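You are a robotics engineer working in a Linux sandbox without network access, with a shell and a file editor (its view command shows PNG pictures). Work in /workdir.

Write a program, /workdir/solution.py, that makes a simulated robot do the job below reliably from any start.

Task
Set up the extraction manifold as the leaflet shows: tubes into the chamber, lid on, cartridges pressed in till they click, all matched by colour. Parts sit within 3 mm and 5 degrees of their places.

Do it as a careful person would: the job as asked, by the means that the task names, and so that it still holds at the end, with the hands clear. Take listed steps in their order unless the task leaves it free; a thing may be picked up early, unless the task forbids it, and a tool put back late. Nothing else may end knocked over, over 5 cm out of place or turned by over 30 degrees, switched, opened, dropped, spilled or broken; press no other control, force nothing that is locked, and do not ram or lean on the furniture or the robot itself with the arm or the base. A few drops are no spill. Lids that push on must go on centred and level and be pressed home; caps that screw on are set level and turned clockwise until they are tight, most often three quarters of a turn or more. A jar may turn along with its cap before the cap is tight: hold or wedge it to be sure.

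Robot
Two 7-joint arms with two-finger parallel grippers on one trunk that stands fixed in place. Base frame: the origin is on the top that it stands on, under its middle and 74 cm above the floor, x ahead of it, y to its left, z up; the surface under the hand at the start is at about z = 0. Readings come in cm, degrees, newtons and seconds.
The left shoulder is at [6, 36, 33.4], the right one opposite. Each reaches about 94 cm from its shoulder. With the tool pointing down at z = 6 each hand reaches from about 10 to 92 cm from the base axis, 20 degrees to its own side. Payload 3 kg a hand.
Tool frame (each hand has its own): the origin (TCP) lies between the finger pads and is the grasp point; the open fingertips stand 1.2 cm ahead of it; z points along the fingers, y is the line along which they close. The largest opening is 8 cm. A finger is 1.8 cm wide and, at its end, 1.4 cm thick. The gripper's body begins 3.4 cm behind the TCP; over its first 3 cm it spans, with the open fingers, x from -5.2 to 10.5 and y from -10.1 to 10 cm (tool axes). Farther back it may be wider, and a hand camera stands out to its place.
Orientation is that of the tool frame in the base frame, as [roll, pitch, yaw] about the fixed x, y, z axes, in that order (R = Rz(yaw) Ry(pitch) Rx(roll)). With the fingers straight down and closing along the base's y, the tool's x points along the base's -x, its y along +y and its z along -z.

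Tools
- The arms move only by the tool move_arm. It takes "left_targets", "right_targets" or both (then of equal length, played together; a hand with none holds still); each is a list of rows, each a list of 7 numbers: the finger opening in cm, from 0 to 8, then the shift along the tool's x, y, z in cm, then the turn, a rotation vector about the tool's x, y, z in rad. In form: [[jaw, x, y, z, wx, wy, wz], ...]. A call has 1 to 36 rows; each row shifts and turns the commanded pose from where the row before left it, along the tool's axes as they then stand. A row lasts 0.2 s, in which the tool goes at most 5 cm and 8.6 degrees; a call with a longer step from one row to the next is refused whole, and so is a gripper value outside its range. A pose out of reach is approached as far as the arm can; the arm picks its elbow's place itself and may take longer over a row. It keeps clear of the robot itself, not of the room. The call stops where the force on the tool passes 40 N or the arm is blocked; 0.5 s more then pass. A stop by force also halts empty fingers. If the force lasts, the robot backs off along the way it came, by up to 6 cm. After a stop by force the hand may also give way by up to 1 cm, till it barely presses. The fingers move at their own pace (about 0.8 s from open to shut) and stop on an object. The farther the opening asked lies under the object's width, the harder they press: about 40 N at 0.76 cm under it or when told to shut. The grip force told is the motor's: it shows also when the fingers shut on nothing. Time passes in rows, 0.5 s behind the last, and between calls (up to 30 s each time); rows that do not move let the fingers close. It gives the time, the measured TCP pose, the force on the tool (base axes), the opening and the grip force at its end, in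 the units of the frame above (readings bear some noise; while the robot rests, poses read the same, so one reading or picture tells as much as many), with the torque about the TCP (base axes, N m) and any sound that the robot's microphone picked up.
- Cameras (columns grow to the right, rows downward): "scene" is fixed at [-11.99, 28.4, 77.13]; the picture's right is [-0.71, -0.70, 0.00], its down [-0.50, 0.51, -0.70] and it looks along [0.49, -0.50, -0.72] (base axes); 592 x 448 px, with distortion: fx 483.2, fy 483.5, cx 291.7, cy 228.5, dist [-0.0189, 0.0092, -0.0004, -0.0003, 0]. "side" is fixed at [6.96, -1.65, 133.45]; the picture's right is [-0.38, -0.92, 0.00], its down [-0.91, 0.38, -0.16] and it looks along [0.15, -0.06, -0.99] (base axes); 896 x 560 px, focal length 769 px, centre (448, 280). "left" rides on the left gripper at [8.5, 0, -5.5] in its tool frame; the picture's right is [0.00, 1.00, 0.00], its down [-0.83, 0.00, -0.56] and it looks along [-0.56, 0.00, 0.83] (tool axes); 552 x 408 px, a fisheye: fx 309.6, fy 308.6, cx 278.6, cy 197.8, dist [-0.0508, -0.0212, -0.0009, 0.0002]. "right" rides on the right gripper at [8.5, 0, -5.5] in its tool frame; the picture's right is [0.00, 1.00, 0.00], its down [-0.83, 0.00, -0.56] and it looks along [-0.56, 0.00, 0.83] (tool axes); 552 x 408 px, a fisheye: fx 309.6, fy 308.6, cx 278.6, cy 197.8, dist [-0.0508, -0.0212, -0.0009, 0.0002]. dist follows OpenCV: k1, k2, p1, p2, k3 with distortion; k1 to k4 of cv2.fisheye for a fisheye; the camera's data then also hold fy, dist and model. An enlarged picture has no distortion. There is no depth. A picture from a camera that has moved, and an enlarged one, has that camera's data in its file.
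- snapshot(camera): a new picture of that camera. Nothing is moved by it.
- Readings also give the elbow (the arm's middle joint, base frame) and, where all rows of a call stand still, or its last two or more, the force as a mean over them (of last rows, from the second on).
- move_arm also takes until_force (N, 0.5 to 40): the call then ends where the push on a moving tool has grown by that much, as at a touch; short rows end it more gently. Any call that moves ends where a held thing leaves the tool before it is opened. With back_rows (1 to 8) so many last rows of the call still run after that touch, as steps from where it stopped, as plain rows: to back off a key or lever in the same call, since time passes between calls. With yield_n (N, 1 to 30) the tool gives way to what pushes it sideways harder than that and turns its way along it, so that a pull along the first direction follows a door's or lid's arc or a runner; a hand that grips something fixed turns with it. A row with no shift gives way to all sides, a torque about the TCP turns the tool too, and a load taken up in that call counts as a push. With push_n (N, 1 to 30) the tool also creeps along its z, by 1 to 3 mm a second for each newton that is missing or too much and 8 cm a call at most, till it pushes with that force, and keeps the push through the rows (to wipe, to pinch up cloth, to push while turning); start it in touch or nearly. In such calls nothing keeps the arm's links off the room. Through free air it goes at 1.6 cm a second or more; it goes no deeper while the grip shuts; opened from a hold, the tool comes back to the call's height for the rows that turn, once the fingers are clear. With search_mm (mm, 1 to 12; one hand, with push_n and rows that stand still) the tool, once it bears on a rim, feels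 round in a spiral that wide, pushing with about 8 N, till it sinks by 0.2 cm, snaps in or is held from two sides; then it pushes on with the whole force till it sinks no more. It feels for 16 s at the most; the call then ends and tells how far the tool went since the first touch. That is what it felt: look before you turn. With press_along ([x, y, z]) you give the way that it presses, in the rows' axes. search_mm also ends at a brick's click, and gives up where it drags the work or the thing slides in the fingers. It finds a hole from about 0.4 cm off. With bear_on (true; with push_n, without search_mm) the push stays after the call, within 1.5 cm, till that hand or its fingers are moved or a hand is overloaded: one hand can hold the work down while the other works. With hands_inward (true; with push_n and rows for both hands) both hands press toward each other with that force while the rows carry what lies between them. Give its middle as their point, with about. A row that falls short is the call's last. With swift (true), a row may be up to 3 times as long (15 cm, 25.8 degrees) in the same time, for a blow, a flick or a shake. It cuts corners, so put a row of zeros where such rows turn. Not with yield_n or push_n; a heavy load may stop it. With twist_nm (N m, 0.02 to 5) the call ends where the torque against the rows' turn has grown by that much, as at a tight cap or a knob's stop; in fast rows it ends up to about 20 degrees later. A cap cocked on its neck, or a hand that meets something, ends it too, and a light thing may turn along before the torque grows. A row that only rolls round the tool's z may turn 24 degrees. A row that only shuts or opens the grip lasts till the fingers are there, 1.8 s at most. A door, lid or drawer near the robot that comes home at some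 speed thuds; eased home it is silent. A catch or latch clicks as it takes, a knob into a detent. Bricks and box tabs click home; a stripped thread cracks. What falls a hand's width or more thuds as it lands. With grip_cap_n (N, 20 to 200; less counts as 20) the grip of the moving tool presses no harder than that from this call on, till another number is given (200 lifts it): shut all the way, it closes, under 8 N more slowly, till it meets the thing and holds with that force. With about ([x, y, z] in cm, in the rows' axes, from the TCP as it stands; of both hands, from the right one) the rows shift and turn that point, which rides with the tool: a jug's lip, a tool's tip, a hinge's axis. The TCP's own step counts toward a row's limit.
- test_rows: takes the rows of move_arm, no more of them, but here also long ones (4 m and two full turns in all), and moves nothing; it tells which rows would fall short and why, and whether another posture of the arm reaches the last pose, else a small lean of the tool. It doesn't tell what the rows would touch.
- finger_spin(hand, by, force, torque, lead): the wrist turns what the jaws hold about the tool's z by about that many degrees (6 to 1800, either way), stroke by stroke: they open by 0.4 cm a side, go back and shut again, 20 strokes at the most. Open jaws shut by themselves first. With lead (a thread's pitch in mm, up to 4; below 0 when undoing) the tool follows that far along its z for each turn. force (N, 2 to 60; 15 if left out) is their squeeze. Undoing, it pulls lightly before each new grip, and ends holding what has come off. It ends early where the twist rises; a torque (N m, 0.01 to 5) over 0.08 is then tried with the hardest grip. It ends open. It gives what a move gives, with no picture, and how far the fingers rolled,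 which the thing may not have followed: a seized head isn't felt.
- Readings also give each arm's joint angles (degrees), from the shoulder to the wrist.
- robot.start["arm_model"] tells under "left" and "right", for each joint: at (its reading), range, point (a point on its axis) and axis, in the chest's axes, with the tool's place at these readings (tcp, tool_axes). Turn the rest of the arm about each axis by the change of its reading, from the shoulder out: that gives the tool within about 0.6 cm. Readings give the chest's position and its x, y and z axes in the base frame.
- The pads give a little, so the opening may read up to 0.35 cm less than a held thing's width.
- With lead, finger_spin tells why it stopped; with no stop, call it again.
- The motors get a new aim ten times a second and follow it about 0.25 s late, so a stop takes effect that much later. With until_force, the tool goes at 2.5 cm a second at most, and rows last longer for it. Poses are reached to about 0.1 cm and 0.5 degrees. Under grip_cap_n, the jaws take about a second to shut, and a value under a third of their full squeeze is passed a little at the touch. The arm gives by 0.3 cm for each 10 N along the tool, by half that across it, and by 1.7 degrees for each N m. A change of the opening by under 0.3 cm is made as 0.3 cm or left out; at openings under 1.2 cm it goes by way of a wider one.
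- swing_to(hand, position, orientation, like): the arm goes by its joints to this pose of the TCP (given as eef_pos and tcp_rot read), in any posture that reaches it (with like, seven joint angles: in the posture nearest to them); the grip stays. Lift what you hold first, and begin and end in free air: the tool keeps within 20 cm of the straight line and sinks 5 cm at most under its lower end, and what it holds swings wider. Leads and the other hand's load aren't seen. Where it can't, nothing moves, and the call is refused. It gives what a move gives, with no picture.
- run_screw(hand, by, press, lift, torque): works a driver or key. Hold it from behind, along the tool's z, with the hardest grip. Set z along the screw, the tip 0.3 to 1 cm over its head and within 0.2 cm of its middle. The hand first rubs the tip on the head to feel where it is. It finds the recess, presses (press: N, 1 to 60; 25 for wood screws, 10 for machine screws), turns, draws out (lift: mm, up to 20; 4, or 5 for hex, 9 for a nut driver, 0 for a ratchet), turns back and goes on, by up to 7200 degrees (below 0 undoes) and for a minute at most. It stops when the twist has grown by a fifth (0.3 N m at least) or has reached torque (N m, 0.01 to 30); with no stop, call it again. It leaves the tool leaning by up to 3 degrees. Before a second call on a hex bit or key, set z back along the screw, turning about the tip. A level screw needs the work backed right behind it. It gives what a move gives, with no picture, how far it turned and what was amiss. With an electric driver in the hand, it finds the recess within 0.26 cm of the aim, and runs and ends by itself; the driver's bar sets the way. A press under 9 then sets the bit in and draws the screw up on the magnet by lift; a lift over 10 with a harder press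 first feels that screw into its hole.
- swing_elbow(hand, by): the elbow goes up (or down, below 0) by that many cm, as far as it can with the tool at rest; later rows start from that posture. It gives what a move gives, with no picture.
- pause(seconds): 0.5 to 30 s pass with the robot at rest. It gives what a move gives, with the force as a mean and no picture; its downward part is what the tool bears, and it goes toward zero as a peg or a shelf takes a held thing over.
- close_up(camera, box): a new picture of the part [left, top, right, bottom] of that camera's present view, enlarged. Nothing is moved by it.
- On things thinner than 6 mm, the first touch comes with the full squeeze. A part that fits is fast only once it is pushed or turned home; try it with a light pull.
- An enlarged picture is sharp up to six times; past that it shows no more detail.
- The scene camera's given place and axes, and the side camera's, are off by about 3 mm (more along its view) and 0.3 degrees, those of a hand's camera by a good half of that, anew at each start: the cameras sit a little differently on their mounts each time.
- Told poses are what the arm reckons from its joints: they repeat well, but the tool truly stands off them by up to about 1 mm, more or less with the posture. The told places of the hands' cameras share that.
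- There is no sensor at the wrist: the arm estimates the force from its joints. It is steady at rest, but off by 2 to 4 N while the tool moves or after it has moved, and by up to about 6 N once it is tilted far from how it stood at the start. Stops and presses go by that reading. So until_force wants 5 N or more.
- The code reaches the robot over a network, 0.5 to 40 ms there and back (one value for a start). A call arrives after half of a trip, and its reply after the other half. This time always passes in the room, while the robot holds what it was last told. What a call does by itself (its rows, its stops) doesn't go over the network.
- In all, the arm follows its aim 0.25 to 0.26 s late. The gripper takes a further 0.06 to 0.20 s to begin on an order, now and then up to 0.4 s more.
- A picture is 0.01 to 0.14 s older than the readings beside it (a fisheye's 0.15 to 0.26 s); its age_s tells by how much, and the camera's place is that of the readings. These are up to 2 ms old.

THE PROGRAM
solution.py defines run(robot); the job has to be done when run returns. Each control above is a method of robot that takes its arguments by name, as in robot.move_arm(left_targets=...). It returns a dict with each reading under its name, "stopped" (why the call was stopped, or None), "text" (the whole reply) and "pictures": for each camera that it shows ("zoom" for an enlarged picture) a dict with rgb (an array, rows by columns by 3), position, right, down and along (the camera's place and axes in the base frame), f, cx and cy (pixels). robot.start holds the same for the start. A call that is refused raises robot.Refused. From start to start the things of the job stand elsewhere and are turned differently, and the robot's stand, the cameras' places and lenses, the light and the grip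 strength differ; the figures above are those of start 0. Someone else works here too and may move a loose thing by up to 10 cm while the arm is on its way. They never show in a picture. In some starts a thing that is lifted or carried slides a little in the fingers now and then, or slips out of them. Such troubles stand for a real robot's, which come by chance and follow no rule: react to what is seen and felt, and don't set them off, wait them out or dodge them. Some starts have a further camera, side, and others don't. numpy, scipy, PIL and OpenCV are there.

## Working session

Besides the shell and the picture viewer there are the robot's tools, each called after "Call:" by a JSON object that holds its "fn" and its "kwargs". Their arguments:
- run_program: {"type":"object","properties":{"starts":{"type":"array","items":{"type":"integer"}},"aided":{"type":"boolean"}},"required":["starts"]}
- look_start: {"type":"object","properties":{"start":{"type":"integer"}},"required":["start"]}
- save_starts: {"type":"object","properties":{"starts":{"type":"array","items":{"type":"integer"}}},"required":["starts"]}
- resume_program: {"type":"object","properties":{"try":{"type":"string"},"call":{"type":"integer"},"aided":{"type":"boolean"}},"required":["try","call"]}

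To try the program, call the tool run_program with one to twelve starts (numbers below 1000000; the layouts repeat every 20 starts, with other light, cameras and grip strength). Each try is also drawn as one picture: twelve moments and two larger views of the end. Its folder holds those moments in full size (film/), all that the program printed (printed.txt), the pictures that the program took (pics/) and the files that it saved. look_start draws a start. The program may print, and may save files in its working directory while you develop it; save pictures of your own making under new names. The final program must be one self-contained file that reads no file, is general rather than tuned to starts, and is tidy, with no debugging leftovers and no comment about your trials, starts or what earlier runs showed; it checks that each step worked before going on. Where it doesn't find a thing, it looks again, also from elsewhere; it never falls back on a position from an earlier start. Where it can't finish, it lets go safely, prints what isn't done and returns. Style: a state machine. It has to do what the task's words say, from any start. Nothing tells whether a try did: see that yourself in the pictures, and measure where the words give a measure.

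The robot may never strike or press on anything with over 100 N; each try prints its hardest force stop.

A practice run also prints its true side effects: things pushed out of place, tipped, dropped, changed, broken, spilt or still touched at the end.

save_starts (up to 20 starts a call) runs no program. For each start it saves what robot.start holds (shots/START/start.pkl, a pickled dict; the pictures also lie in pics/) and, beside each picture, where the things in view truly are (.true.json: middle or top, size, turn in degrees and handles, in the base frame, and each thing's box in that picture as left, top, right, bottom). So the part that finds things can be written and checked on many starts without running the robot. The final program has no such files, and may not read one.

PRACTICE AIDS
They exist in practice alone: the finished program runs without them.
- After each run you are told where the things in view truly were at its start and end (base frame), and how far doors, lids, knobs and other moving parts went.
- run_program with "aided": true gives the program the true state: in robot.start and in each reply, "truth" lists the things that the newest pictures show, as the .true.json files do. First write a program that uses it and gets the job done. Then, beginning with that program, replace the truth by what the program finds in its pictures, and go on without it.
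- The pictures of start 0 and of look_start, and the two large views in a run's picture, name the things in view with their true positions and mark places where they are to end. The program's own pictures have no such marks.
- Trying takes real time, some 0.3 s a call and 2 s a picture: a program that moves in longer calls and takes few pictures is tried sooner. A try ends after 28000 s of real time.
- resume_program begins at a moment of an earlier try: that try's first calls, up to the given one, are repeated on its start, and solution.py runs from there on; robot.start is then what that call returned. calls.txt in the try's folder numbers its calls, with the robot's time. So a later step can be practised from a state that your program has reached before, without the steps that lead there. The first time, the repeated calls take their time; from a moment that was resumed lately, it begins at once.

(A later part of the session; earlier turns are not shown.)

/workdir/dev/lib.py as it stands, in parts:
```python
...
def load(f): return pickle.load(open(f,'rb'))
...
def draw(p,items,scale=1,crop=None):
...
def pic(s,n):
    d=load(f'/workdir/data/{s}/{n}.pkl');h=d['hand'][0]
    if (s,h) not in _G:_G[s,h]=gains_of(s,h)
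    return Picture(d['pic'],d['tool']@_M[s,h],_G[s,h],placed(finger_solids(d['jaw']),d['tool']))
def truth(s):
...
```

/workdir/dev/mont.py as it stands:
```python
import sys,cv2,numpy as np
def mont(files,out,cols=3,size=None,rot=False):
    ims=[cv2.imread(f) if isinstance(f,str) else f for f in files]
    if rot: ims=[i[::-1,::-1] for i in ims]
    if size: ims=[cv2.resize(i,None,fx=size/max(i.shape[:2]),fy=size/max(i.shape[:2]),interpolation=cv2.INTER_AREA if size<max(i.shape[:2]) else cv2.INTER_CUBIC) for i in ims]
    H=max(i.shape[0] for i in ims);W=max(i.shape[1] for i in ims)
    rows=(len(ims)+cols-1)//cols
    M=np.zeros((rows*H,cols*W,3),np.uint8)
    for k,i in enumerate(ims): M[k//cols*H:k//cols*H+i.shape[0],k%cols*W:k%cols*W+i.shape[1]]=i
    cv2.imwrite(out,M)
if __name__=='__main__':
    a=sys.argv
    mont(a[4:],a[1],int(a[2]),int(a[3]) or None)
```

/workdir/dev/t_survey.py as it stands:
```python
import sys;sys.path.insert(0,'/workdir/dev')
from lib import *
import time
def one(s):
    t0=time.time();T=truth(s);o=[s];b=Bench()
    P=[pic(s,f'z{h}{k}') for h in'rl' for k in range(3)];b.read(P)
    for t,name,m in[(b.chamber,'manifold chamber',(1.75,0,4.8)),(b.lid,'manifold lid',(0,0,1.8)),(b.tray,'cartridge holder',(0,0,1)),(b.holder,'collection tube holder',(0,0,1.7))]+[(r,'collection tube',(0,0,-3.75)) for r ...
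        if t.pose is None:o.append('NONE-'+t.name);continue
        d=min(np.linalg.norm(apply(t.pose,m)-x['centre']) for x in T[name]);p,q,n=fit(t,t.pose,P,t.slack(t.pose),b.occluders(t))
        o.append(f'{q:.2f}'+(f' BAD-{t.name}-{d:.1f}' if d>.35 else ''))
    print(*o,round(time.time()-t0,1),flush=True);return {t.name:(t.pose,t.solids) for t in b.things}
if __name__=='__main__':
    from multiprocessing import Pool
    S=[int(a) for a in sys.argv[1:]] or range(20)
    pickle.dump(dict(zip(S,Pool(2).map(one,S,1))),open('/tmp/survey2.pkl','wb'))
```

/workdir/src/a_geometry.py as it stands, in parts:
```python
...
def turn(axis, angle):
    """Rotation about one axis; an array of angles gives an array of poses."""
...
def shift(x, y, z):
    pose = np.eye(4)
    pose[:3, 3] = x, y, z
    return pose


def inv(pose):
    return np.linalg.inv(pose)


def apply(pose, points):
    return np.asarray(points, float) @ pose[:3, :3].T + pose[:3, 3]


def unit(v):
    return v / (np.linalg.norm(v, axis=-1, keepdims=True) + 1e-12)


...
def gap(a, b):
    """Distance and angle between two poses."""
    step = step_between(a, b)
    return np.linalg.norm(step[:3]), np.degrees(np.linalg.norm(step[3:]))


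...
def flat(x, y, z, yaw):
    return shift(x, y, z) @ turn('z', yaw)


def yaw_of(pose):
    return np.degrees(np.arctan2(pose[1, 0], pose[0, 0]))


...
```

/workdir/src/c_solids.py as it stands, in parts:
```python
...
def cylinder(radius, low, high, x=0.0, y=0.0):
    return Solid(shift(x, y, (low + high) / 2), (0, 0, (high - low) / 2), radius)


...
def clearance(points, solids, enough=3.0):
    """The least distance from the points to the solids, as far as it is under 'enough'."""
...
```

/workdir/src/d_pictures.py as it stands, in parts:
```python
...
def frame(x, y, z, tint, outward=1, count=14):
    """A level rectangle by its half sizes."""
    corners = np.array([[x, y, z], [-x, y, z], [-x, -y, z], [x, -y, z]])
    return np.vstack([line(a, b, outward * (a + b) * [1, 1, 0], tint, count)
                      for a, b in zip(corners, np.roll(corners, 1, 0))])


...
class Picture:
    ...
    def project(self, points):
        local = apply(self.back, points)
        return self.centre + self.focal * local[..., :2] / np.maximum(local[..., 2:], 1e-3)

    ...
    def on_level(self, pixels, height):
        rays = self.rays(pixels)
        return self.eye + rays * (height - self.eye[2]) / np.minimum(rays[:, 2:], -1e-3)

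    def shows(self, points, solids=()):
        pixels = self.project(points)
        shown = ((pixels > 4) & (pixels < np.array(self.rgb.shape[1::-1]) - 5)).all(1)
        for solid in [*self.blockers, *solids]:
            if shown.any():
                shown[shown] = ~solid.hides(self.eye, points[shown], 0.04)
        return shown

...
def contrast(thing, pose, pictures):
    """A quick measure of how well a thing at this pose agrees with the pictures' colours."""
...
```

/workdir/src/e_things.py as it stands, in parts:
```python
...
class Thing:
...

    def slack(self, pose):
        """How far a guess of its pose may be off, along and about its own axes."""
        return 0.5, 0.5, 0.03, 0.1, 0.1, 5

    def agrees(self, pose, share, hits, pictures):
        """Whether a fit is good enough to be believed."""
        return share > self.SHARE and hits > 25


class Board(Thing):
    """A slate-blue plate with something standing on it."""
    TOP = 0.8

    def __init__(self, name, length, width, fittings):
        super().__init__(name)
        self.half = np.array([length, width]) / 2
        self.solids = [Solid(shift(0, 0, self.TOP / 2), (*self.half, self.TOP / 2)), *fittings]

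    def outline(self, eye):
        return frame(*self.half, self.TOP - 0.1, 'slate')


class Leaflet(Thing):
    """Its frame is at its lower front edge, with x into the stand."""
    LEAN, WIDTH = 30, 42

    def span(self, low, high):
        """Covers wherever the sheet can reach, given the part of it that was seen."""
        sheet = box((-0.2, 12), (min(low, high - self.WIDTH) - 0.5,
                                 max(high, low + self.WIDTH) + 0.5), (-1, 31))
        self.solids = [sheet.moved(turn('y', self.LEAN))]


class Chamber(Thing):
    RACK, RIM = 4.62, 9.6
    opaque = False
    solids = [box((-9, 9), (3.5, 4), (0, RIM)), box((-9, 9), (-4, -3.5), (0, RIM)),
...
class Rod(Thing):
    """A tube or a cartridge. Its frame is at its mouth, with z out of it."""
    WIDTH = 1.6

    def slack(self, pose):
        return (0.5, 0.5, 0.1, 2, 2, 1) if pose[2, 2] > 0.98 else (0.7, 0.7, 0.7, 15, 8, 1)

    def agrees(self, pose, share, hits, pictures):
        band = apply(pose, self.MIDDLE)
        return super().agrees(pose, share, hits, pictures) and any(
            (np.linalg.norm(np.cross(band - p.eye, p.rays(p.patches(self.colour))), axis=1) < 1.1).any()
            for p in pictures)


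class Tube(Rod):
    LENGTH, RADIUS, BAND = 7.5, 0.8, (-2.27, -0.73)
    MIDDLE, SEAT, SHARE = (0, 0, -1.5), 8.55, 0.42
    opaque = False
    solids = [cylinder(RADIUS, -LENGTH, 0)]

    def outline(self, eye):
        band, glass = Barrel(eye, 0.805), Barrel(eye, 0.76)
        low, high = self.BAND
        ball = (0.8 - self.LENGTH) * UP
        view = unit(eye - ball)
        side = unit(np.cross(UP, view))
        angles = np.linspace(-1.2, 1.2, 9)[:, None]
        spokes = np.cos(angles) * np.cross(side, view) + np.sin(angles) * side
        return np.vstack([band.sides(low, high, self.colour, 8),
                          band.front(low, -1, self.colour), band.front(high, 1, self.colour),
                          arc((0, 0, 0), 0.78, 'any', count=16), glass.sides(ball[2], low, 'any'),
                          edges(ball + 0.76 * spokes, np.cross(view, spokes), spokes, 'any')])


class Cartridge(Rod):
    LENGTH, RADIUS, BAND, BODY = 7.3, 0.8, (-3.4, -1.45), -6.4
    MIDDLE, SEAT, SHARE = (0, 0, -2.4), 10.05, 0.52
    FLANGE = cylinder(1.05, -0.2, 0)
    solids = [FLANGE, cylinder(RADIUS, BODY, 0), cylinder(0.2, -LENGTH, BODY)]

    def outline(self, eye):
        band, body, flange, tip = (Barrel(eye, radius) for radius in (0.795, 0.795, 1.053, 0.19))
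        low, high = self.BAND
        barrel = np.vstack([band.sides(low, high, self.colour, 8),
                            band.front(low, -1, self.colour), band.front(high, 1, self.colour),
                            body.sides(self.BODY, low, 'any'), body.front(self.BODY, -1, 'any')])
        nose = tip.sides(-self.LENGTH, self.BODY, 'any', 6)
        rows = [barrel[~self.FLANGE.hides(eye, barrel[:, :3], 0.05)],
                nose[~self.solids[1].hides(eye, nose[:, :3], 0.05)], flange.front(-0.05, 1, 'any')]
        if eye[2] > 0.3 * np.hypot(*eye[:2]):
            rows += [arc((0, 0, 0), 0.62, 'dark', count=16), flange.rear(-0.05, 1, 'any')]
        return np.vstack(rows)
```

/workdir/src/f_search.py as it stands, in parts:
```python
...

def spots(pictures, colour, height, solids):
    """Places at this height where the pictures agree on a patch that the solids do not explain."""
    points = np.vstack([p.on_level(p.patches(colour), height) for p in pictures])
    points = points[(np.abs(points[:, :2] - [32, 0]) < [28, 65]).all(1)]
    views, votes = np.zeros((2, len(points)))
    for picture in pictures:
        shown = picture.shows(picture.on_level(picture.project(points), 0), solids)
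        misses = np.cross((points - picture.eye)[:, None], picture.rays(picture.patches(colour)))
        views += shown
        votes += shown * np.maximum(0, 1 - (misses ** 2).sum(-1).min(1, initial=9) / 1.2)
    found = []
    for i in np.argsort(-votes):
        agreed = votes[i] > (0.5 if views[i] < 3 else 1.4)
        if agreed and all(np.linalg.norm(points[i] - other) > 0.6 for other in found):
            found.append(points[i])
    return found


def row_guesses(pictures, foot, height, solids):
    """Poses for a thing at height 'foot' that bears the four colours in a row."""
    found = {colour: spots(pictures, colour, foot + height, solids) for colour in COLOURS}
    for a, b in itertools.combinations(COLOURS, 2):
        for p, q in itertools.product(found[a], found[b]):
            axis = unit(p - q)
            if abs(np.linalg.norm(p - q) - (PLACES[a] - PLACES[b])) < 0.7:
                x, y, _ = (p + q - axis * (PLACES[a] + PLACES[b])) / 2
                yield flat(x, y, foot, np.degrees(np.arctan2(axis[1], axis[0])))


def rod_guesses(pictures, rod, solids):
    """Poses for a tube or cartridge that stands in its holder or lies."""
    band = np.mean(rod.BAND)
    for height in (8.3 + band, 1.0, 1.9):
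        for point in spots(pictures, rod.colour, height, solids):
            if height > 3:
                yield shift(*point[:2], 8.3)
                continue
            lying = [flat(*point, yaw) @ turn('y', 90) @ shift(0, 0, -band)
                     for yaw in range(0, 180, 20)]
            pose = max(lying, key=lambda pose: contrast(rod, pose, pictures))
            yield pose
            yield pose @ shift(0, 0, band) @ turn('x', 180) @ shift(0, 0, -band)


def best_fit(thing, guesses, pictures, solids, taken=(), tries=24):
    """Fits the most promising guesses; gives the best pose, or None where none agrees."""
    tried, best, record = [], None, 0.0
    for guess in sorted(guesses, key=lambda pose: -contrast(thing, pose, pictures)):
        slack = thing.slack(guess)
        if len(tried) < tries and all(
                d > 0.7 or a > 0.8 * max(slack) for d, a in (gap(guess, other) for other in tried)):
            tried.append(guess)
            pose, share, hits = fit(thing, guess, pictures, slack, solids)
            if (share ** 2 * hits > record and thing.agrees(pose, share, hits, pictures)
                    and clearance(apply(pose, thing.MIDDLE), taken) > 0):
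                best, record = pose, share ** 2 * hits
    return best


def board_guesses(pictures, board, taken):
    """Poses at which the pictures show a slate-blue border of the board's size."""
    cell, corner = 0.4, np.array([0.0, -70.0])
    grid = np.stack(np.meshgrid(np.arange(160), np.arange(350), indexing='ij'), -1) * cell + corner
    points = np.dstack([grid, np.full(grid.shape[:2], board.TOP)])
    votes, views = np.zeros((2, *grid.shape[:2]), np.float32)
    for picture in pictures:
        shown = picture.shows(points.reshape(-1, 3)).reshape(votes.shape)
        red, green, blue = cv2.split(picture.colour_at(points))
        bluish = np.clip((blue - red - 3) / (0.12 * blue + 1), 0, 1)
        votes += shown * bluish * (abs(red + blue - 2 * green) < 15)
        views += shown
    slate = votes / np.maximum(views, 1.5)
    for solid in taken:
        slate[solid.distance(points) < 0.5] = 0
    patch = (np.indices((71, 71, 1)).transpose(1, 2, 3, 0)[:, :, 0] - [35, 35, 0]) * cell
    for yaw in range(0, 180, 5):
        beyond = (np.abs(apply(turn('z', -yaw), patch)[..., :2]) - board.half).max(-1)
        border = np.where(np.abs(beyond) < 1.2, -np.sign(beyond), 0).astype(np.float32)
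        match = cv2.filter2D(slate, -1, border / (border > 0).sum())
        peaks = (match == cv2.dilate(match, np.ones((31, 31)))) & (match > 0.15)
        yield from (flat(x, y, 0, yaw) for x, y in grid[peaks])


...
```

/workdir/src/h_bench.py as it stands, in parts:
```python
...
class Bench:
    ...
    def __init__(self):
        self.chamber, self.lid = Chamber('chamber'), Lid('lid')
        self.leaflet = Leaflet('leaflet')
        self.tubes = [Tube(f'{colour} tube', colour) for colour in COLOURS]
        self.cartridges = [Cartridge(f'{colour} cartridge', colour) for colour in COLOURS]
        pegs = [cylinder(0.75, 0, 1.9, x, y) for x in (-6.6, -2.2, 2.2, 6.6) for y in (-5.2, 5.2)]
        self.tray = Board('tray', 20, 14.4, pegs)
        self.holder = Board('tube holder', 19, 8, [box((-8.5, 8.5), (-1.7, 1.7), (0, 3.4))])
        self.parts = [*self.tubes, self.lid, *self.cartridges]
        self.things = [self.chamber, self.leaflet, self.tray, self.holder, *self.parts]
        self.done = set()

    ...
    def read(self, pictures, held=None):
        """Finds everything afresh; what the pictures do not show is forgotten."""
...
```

View /tmp/m.png

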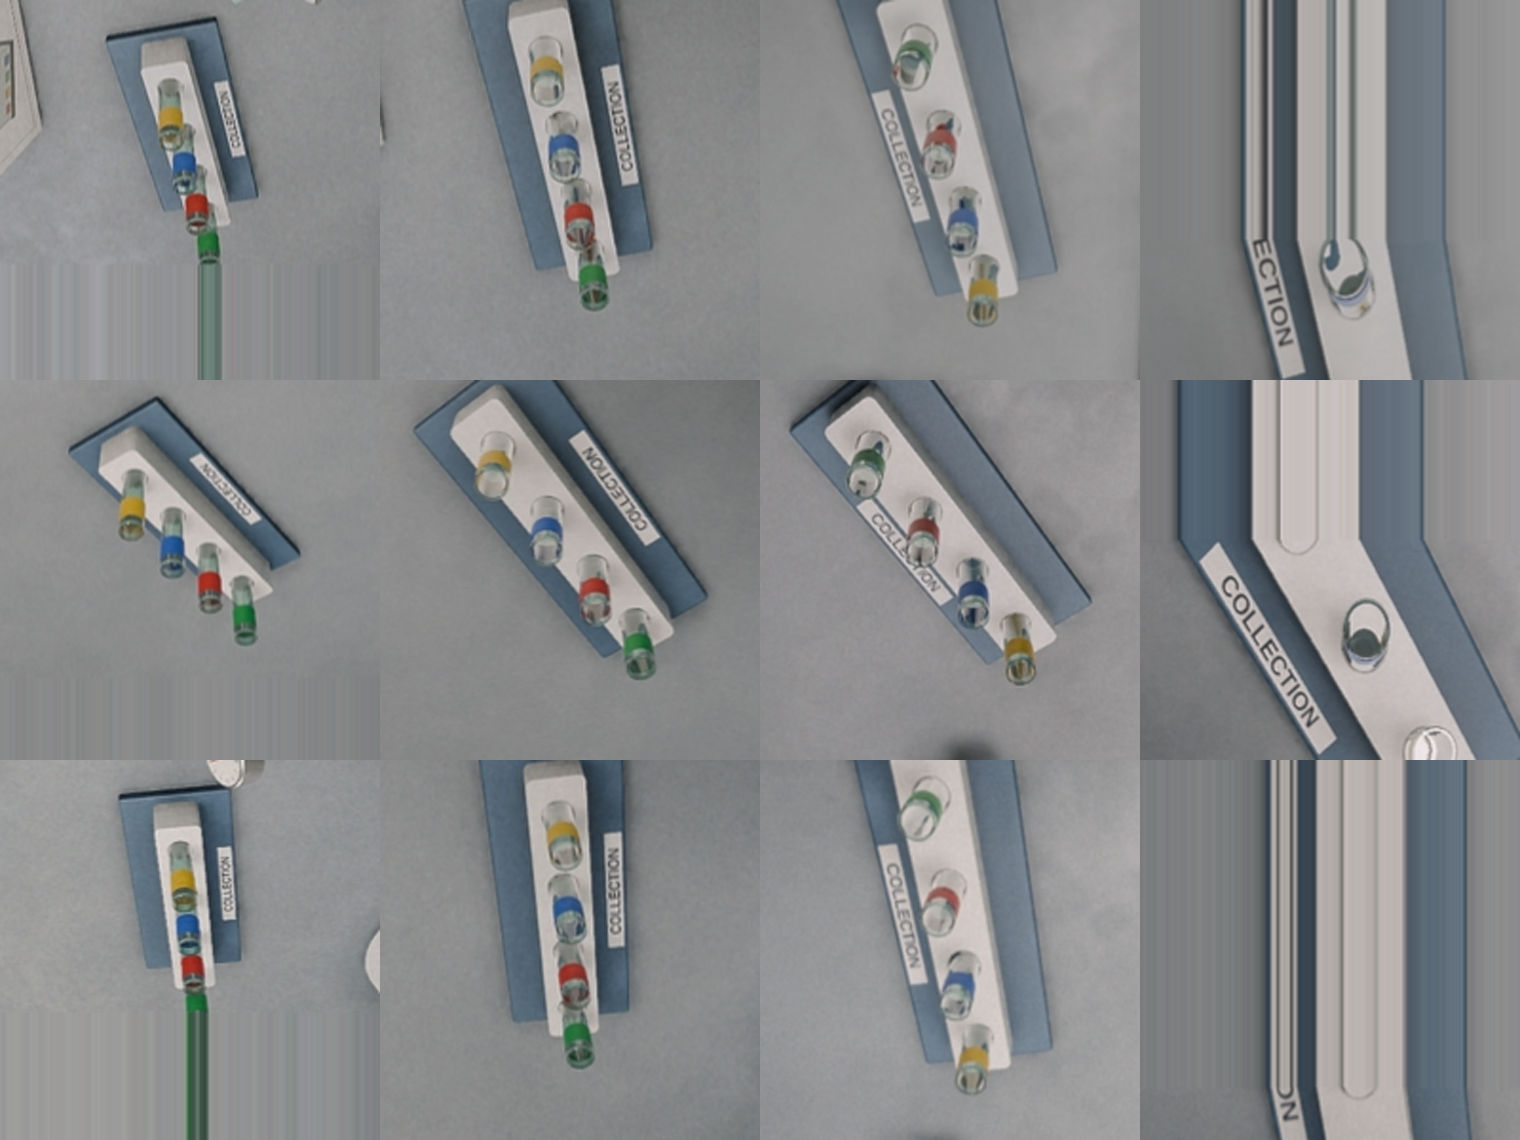

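```bash
cd /workdir; export OMP_NUM_THREADS=1 OPENBLAS_NUM_THREADS=1; python3 - <<'E'
p='src/f_search.py';s=open(p).read()
old=s[s.index("def spots("):s.index("def row_guesses")]
new='''def spots(pictures, colour, height, solids, radius=0.0):
    """Places at this height where the pictures agree on a patch that no solid explains.

    With a radius, the patch is taken to be on the near side of an upright cylinder.
    """
    seen = []
    for picture in pictures:
        patches = picture.patches(colour)
        patches = patches[picture.shows(picture.on_level(patches, 0), solids)]
        points = picture.on_level(patches, height)
        seen.append(points + 0.8 * radius * unit((points - picture.eye) * [1, 1, 0]))
    points = np.vstack(seen)
    points = points[(np.abs(points[:, :2] - [32, 0]) < [28, 65]).all(1)]
    views, votes, pull = np.zeros(len(points)), np.zeros(len(points)), np.zeros_like(points)
    for picture, own in zip(pictures, seen):
        views += picture.shows(picture.on_level(picture.project(points), 0), solids)
        if len(own) and len(points):
            misses = own[np.linalg.norm(own - points[:, None], axis=2).argmin(1)] - points
            vote = np.maximum(0, 1 - (misses ** 2).sum(1) / 1.8)
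            votes += vote
            pull += vote[:, None] * misses
    found = []
    for i in np.argsort(-votes):
        point = points[i] + pull[i] / votes[i]
        agreed = views[i] < 3 or votes[i] > 1.4
        if agreed and all(np.linalg.norm(point - other) > 0.6 for other in found):
            found.append(point)
    return found


'''
s=s.replace(old,new)
old=s[s.index("    band = np.mean(rod.BAND)\n"):s.index("def best_fit")]
new='''    band = np.mean(rod.BAND)
    for point in spots(pictures, rod.colour, rod.STORED + band, solids, rod.RADIUS):
        yield shift(*point[:2], rod.STORED)
    for height in (1.0, 1.9):
        for point in spots(pictures, rod.colour, height, solids):
            lying = [flat(*point, yaw) @ turn('y', 90) @ shift(0, 0, -band)
                     for yaw in range(0, 180, 15)]
            pose = max(lying, key=lambda pose: contrast(rod, pose, pictures))
            yield pose
            yield pose @ shift(0, 0, band) @ turn('x', 180) @ shift(0, 0, -band)


'''
s=s.replace(old,new)
s=s.replace('''            pose, share, hits = fit(thing, guess, pictures, slack, solids)
''','''            pose, share, hits = fit(thing, guess, pictures, slack, solids)
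            if share > 0.6 * thing.SHARE and gap(guess, pose)[0] > 0.25:
                pose, share, hits = fit(thing, pose, pictures, slack, solids)
''')
open(p,'w').write(s)
p='src/e_things.py';s=open(p).read()
s=s.replace("    WIDTH = 1.6\n","    RADIUS, WIDTH, STORED = 0.8, 1.6, 8.3\n")
s=s.replace("LENGTH, RADIUS, BAND = 7.5, 0.8, (-2.27, -0.73)","LENGTH, BAND = 7.5, (-2.27, -0.73)").replace("cylinder(RADIUS, -LENGTH, 0)","cylinder(Rod.RADIUS, -LENGTH, 0)")
s=s.replace("LENGTH, RADIUS, BAND, BODY = 7.3, 0.8, (-3.4, -1.45), -6.4","LENGTH, BAND, BODY = 7.3, (-3.4, -1.45), -6.4").replace("cylinder(RADIUS, BODY, 0)","cylinder(Rod.RADIUS, BODY, 0)")
open(p,'w').write(s)
E
python3 dev/t_survey.py
```

```text
1 0.74 0.79 0.54 0.69 0.67 0.57 0.68 0.55 0.66 0.66 0.69 0.64 10.9
0 0.76 0.93 0.72 0.64 0.65 0.66 0.66 0.65 0.77 0.77 0.80 0.82 11.7
3 0.74 0.96 0.70 0.76 0.72 0.75 0.71 0.79 0.88 0.77 0.79 0.94 15.3
2 0.72 0.95 0.75 0.69 0.68 0.70 0.71 0.76 0.81 0.77 0.77 0.90 17.2
5 0.75 0.93 0.73 0.75 0.66 0.64 0.73 0.73 0.76 0.74 0.83 0.83 10.7
4 0.79 0.94 0.72 0.69 0.70 0.71 0.75 0.73 0.73 0.72 0.82 0.56 BAD-red cartridge-2.4 13.0
6 0.67 0.85 0.62 0.64 0.57 0.71 0.62 0.66 0.71 0.87 0.74 0.73 13.8
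7 0.71 0.86 0.46 0.51 0.73 0.75 0.79 0.81 0.69 0.69 0.88 0.75 14.4
8 0.77 0.91 0.76 0.66 0.60 0.61 0.69 0.70 0.73 0.73 0.80 0.72 9.8
9 0.69 0.86 0.59 0.60 0.57 0.56 0.63 0.60 0.68 0.87 0.71 0.71 13.0
10 0.74 0.93 0.75 0.60 0.66 0.70 0.68 0.77 0.70 0.86 0.82 0.75 8.8
11 0.73 0.78 0.82 0.61 0.74 0.69 0.76 0.74 0.77 0.73 0.74 0.67 14.1
12 0.74 0.89 0.65 0.65 0.66 0.70 0.74 0.69 0.71 0.68 0.73 0.72 11.3
13 0.60 0.81 0.59 0.45 0.60 0.58 0.61 0.64 0.64 0.64 0.74 0.68 13.5
14 0.71 0.92 0.60 0.51 0.61 0.64 0.74 0.71 0.74 0.69 0.77 0.72 13.2
16 0.77 0.97 0.49 BAD-tray-3.9 0.65 0.77 0.76 0.82 0.78 0.86 0.79 0.86 0.73 14.2
15 0.71 0.86 0.52 0.66 0.64 0.66 0.69 0.62 0.70 0.73 0.56 BAD-yellow cartridge-2.5 0.86 20.2
17 0.74 0.95 0.72 0.72 0.60 0.67 0.71 0.71 0.74 0.66 0.77 0.77 11.5
18 0.77 0.95 0.67 0.70 0.75 0.75 0.69 0.76 0.84 0.91 0.79 0.84 14.4
19 0.68 0.86 0.67 0.64 0.63 0.56 0.68 0.65 0.75 0.72 0.77 0.89 15.0
```

```bash
cd /workdir; export OMP_NUM_THREADS=1 OPENBLAS_NUM_THREADS=1; python3 -c "
import sys;sys.path.insert(0,'dev')
from lib import *
ims=[];S=load('/tmp/survey2.pkl')
for s,name in ((4,'red cartridge'),(15,'yellow cartridge')):
    c=Cartridge(name,name.split()[0]);pose=S[s][name][0];print(pose,truth(s)['extraction cartridge'])
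    for n in('zr0','zr1','zl1','zl2','t0'):
        ims.append(draw(pic(s,n),[(c,pose)],4,300))
mont(ims,'/tmp/m.png',5)
"
```

```text
[[  0.011  -0.918   0.397  32.117]
 [ -0.073   0.395   0.916 -36.763]
 [ -0.997  -0.039  -0.062   1.22 ]
 [  0.      0.      0.      1.   ]] [{'name': 'extraction cartridge', 'centre': [28.9, -23.5, 4.7], 'size': [2.1, 2.1, 7.3], 'yaw': -82.0, 'tilt': 0, 'foot_top_z': [1.0, 8.3]}, {'name': 'extraction cartridge', 'centre': [29.4, -27.9, 4.7], 'size': [2.1, 2.1, 7.3], 'yaw': -82.0, 'tilt': 0, 'foot_top_z': [1.0, 8.3]}, {'name': 'extraction cartridge', 'centre': [30.8, -34.7, 1.8], 'size': [2.1, 2.1, 7.3], 'yaw': 97.0, 'tilt': 99, 'foot_top_z': [-0.1, 3.7]}, {'name': 'extraction cartridge', 'centre': [31.7, -37.9, 1.6], 'size': [2.1, 2.1, 7.3], 'yaw': -25.0, 'tilt': 90, 'foot_top_z': [0.3, 2.8]}]
[[ -0.047  -0.629   0.776  31.313]
 [ -0.045   0.778   0.627 -18.474]
 [ -0.998  -0.005  -0.065   1.509]
 [  0.      0.      0.      1.   ]] [{'name': 'extraction cartridge', 'centre': [29.4, -8.8, 4.7], 'size': [2.1, 2.1, 7.3], 'yaw': -89.0, 'tilt': 0, 'foot_top_z': [1.0, 8.3]}, {'name': 'extraction cartridge', 'centre': [29.5, -13.2, 4.7], 'size': [2.1, 2.1, 7.3], 'yaw': -89.0, 'tilt': 0, 'foot_top_z': [1.0, 8.3]}, {'name': 'extraction cartridge', 'centre': [30.5, -19.3, 1.6], 'size': [2.1, 2.1, 7.3], 'yaw': -46.0, 'tilt': 88, 'foot_top_z': [0.1, 3.2]}, {'name': 'extraction cartridge', 'centre': [29.5, -27.2, 1.2], 'size': [2.1, 2.1, 7.3], 'yaw': -118.0, 'tilt': 80, 'foot_top_z': [-0.7, 3.1]}]
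```

View /tmp/m.png

```text
read_image /tmp/m.png failed: ret.returncode=1, ret.stderr=b'convert: the picture is 11040x4416 pixels; each side may be at most 4096\n'
```

```bash
cd /workdir; export OMP_NUM_THREADS=1 OPENBLAS_NUM_THREADS=1; python3 -c "
import sys;sys.path.insert(0,'dev')
from lib import *
ims=[];S=load('/tmp/survey2.pkl')
for s,name in ((4,'red cartridge'),(15,'yellow cartridge')):
    c=Cartridge(name,name.split()[0]);pose=S[s][name][0]
    for n in('zr0','zr1','zl1','zl2','t0'):
        ims.append(draw(pic(s,n),[(c,pose)],4,300))
mont(ims,'/tmp/m.png',5,300)
"
```

```text
(no output)
```

View /tmp/m.png

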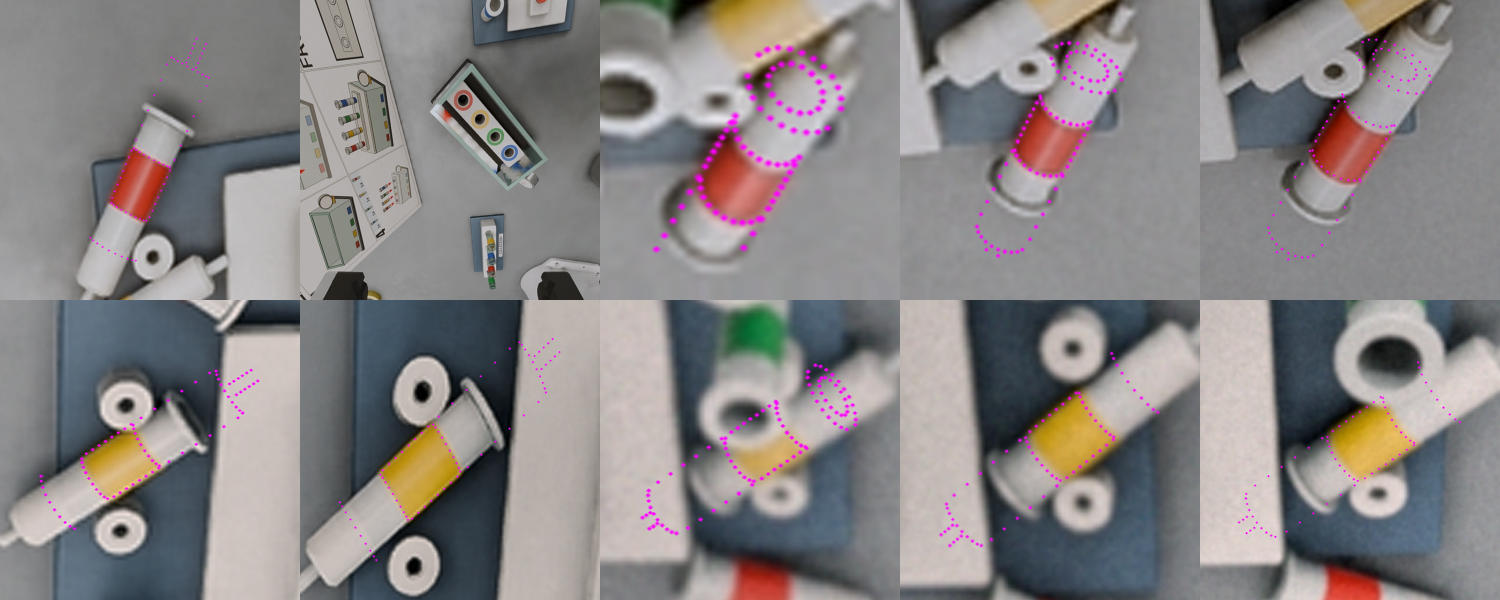

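```bash
cd /workdir; export OMP_NUM_THREADS=1 OPENBLAS_NUM_THREADS=1; python3 - <<'E'
p='src/f_search.py';s=open(p).read()
old=s[s.index("def best_fit"):s.index("def board_guesses")]
new='''def best_fit(thing, guesses, pictures, solids, taken=(), tries=24):
    """Fits the most promising guesses; gives the best pose, or None where none agrees."""
    tried, fits = [], []

    def attempt(guess):
        slack = thing.slack(guess)
        pose, share, hits = fit(thing, guess, pictures, slack, solids)
        if share > 0.6 * thing.SHARE and gap(guess, pose)[0] > 0.25:
            pose, share, hits = fit(thing, pose, pictures, slack, solids)
        good = (thing.agrees(pose, share, hits, pictures)
                and clearance(apply(pose, thing.MIDDLE), taken) > 0)
        fits.append((good, share ** 2 * hits, pose))

    for guess in sorted(guesses, key=lambda pose: -contrast(thing, pose, pictures)):
        gaps = [gap(guess, other) for other in tried]
        if len(tried) < tries and all(d > 0.7 or a > 0.8 * max(thing.slack(guess)) for d, a in gaps):
            tried.append(guess)
            attempt(guess)
    for _, _, pose in sorted(fits, key=lambda found: found[:2])[-3:]:
        for other in thing.mistakable(pose):
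            attempt(other)
    good, _, pose = max(fits, key=lambda found: found[:2], default=(False, 0, None))
    return pose if good else None


'''
s=s.replace(old,new)
s=s.replace("            yield pose @ shift(0, 0, band) @ turn('x', 180) @ shift(0, 0, -band)\n","            yield from rod.mistakable(pose)\n")
open(p,'w').write(s)

p='src/e_things.py';s=open(p).read()
s=s.replace('''        return share > self.SHARE and hits > 25

''','''        return share > self.SHARE and hits > 25

    def mistakable(self, pose):
        """Other poses in which it looks much the same."""
        return []

''',1)
old=s[s.index("class Board"):s.index("class Leaflet")]
new='''class Board(Thing):
    """A slate-blue plate with something standing on it."""
    TOP, HALF = 0.8, (0, 0)

    def outline(self, eye):
        return frame(*self.HALF, self.TOP - 0.1, 'slate')


class Holder(Board):
    HALF = 9.5, 4
    solids = [box((-9.5, 9.5), (-4, 4), (0, Board.TOP)), box((-8.5, 8.5), (-1.7, 1.7), (0, 3.4))]


class Tray(Board):
    HALF, PEGS = (10, 7.2), [(x, 5.2) for x in (-6.6, -2.2, 2.2, 6.6)]
    solids = ([box((-10, 10), (-7.2, 7.2), (0, Board.TOP))]
              + [cylinder(0.75, 0, 1.9, *peg) for peg in PEGS])

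    def outline(self, eye):
        return np.vstack([super().outline(eye)]
                         + [arc((*peg, 1.9), 0.25, 'dark', count=6) for peg in self.PEGS])

    def mistakable(self, pose):
        return [pose @ turn('z', 180)]


'''
s=s.replace(old,new)
s=s.replace('''    def slack(self, pose):
        return (0.5, 0.5, 0.1, 2, 2, 1) if pose[2, 2] > 0.98 else (0.7, 0.7, 0.7, 15, 8, 1)
''','''    def slack(self, pose):
        return (0.5, 0.5, 0.1, 2, 2, 1) if pose[2, 2] > 0.98 else (0.7, 0.7, 0.7, 12, 12, 1)

    def mistakable(self, pose):
        middle = shift(*self.MIDDLE)
        return [] if pose[2, 2] > 0.7 else [pose @ middle @ turn('x', 180) @ inv(middle)]
''')
open(p,'w').write(s)

p='src/h_bench.py';s=open(p).read()
old=s[s.index("        pegs = ["):s.index("        self.parts =")]
s=s.replace(old,"        self.tray, self.holder = Tray('tray'), Holder('tube holder')\n")
open(p,'w').write(s)
p='src/f_search.py';s=open(p).read()
s=s.replace("board.half","board.HALF");open(p,'w').write(s)
E
python3 dev/t_survey.py;python3 -c "
import sys;sys.path.insert(0,'dev')
from lib import *
ims=[];S=load('/tmp/survey2.pkl')
print([round(yaw_of(S[s]['tray'][0])) for s in range(20)])
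for s in (4,6,16):
    c=Tray('t');pose=S[s]['tray'][0]
    ims.append(draw(pic(s,'t0'),[(c,pose)],3,500))
mont(ims,'/tmp/m.png',3,500)
"
```

```text
1 0.74 0.79 0.53 0.69 0.67 0.57 0.68 0.55 0.64 0.66 0.68 0.65 11.4
0 0.76 0.93 0.72 0.64 0.65 0.66 0.66 0.65 0.77 0.77 0.80 0.82 12.4
3 0.74 0.96 0.74 0.76 0.72 0.75 0.71 0.79 0.88 0.76 0.77 0.94 16.5
2 0.72 0.95 0.78 0.69 0.68 0.70 0.71 0.76 0.81 0.77 0.77 0.90 18.0
5 0.75 0.93 0.75 0.75 0.66 0.64 0.73 0.73 0.76 0.74 0.83 0.83 11.5
4 0.79 0.94 0.76 0.69 0.70 0.71 0.75 0.73 0.73 0.72 0.82 0.83 13.7
6 0.67 0.85 0.68 0.64 0.57 0.71 0.62 0.66 0.71 0.87 0.74 0.74 15.0
7 0.71 0.86 0.48 0.51 0.73 0.75 0.79 0.81 0.70 0.70 0.88 0.75 15.1
8 0.77 0.91 0.76 0.66 0.60 0.61 0.69 0.70 0.73 0.73 0.80 0.72 9.8
9 0.69 0.86 0.62 0.60 0.57 0.56 0.63 0.60 0.68 0.87 0.72 0.71 13.4
10 0.74 0.93 0.75 0.60 0.66 0.70 0.68 0.77 0.70 0.86 0.82 0.75 8.8
11 0.73 0.78 0.82 0.61 0.74 0.69 0.76 0.74 0.77 0.73 0.74 0.67 13.9
12 0.74 0.89 0.66 0.65 0.66 0.70 0.74 0.69 0.71 0.68 0.73 0.72 12.0
13 0.60 0.81 0.59 0.45 0.60 0.58 0.61 0.64 0.64 0.64 0.74 0.68 13.5
14 0.71 0.92 0.60 0.51 0.61 0.64 0.74 0.71 0.70 0.69 0.75 0.71 13.1
16 0.77 0.97 0.89 0.65 0.77 0.76 0.82 0.78 0.86 0.81 0.86 0.73 13.9
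15 0.71 0.86 0.58 0.66 0.64 0.66 0.69 0.62 0.70 0.73 0.78 0.86 19.8
17 0.74 0.95 0.73 0.72 0.60 0.67 0.71 0.71 0.74 0.66 0.77 0.77 11.7
18 0.77 0.95 0.74 0.70 0.75 0.75 0.69 0.76 0.84 0.91 0.79 0.84 14.7
19 0.68 0.86 0.69 0.64 0.63 0.56 0.68 0.65 0.75 0.72 0.77 0.90 14.8
[-109, 93, -91, -86, -83, -98, -90, -73, -86, -71, -89, -99, -95, -101, 95, -89, -97, -87, -84, -95]
```

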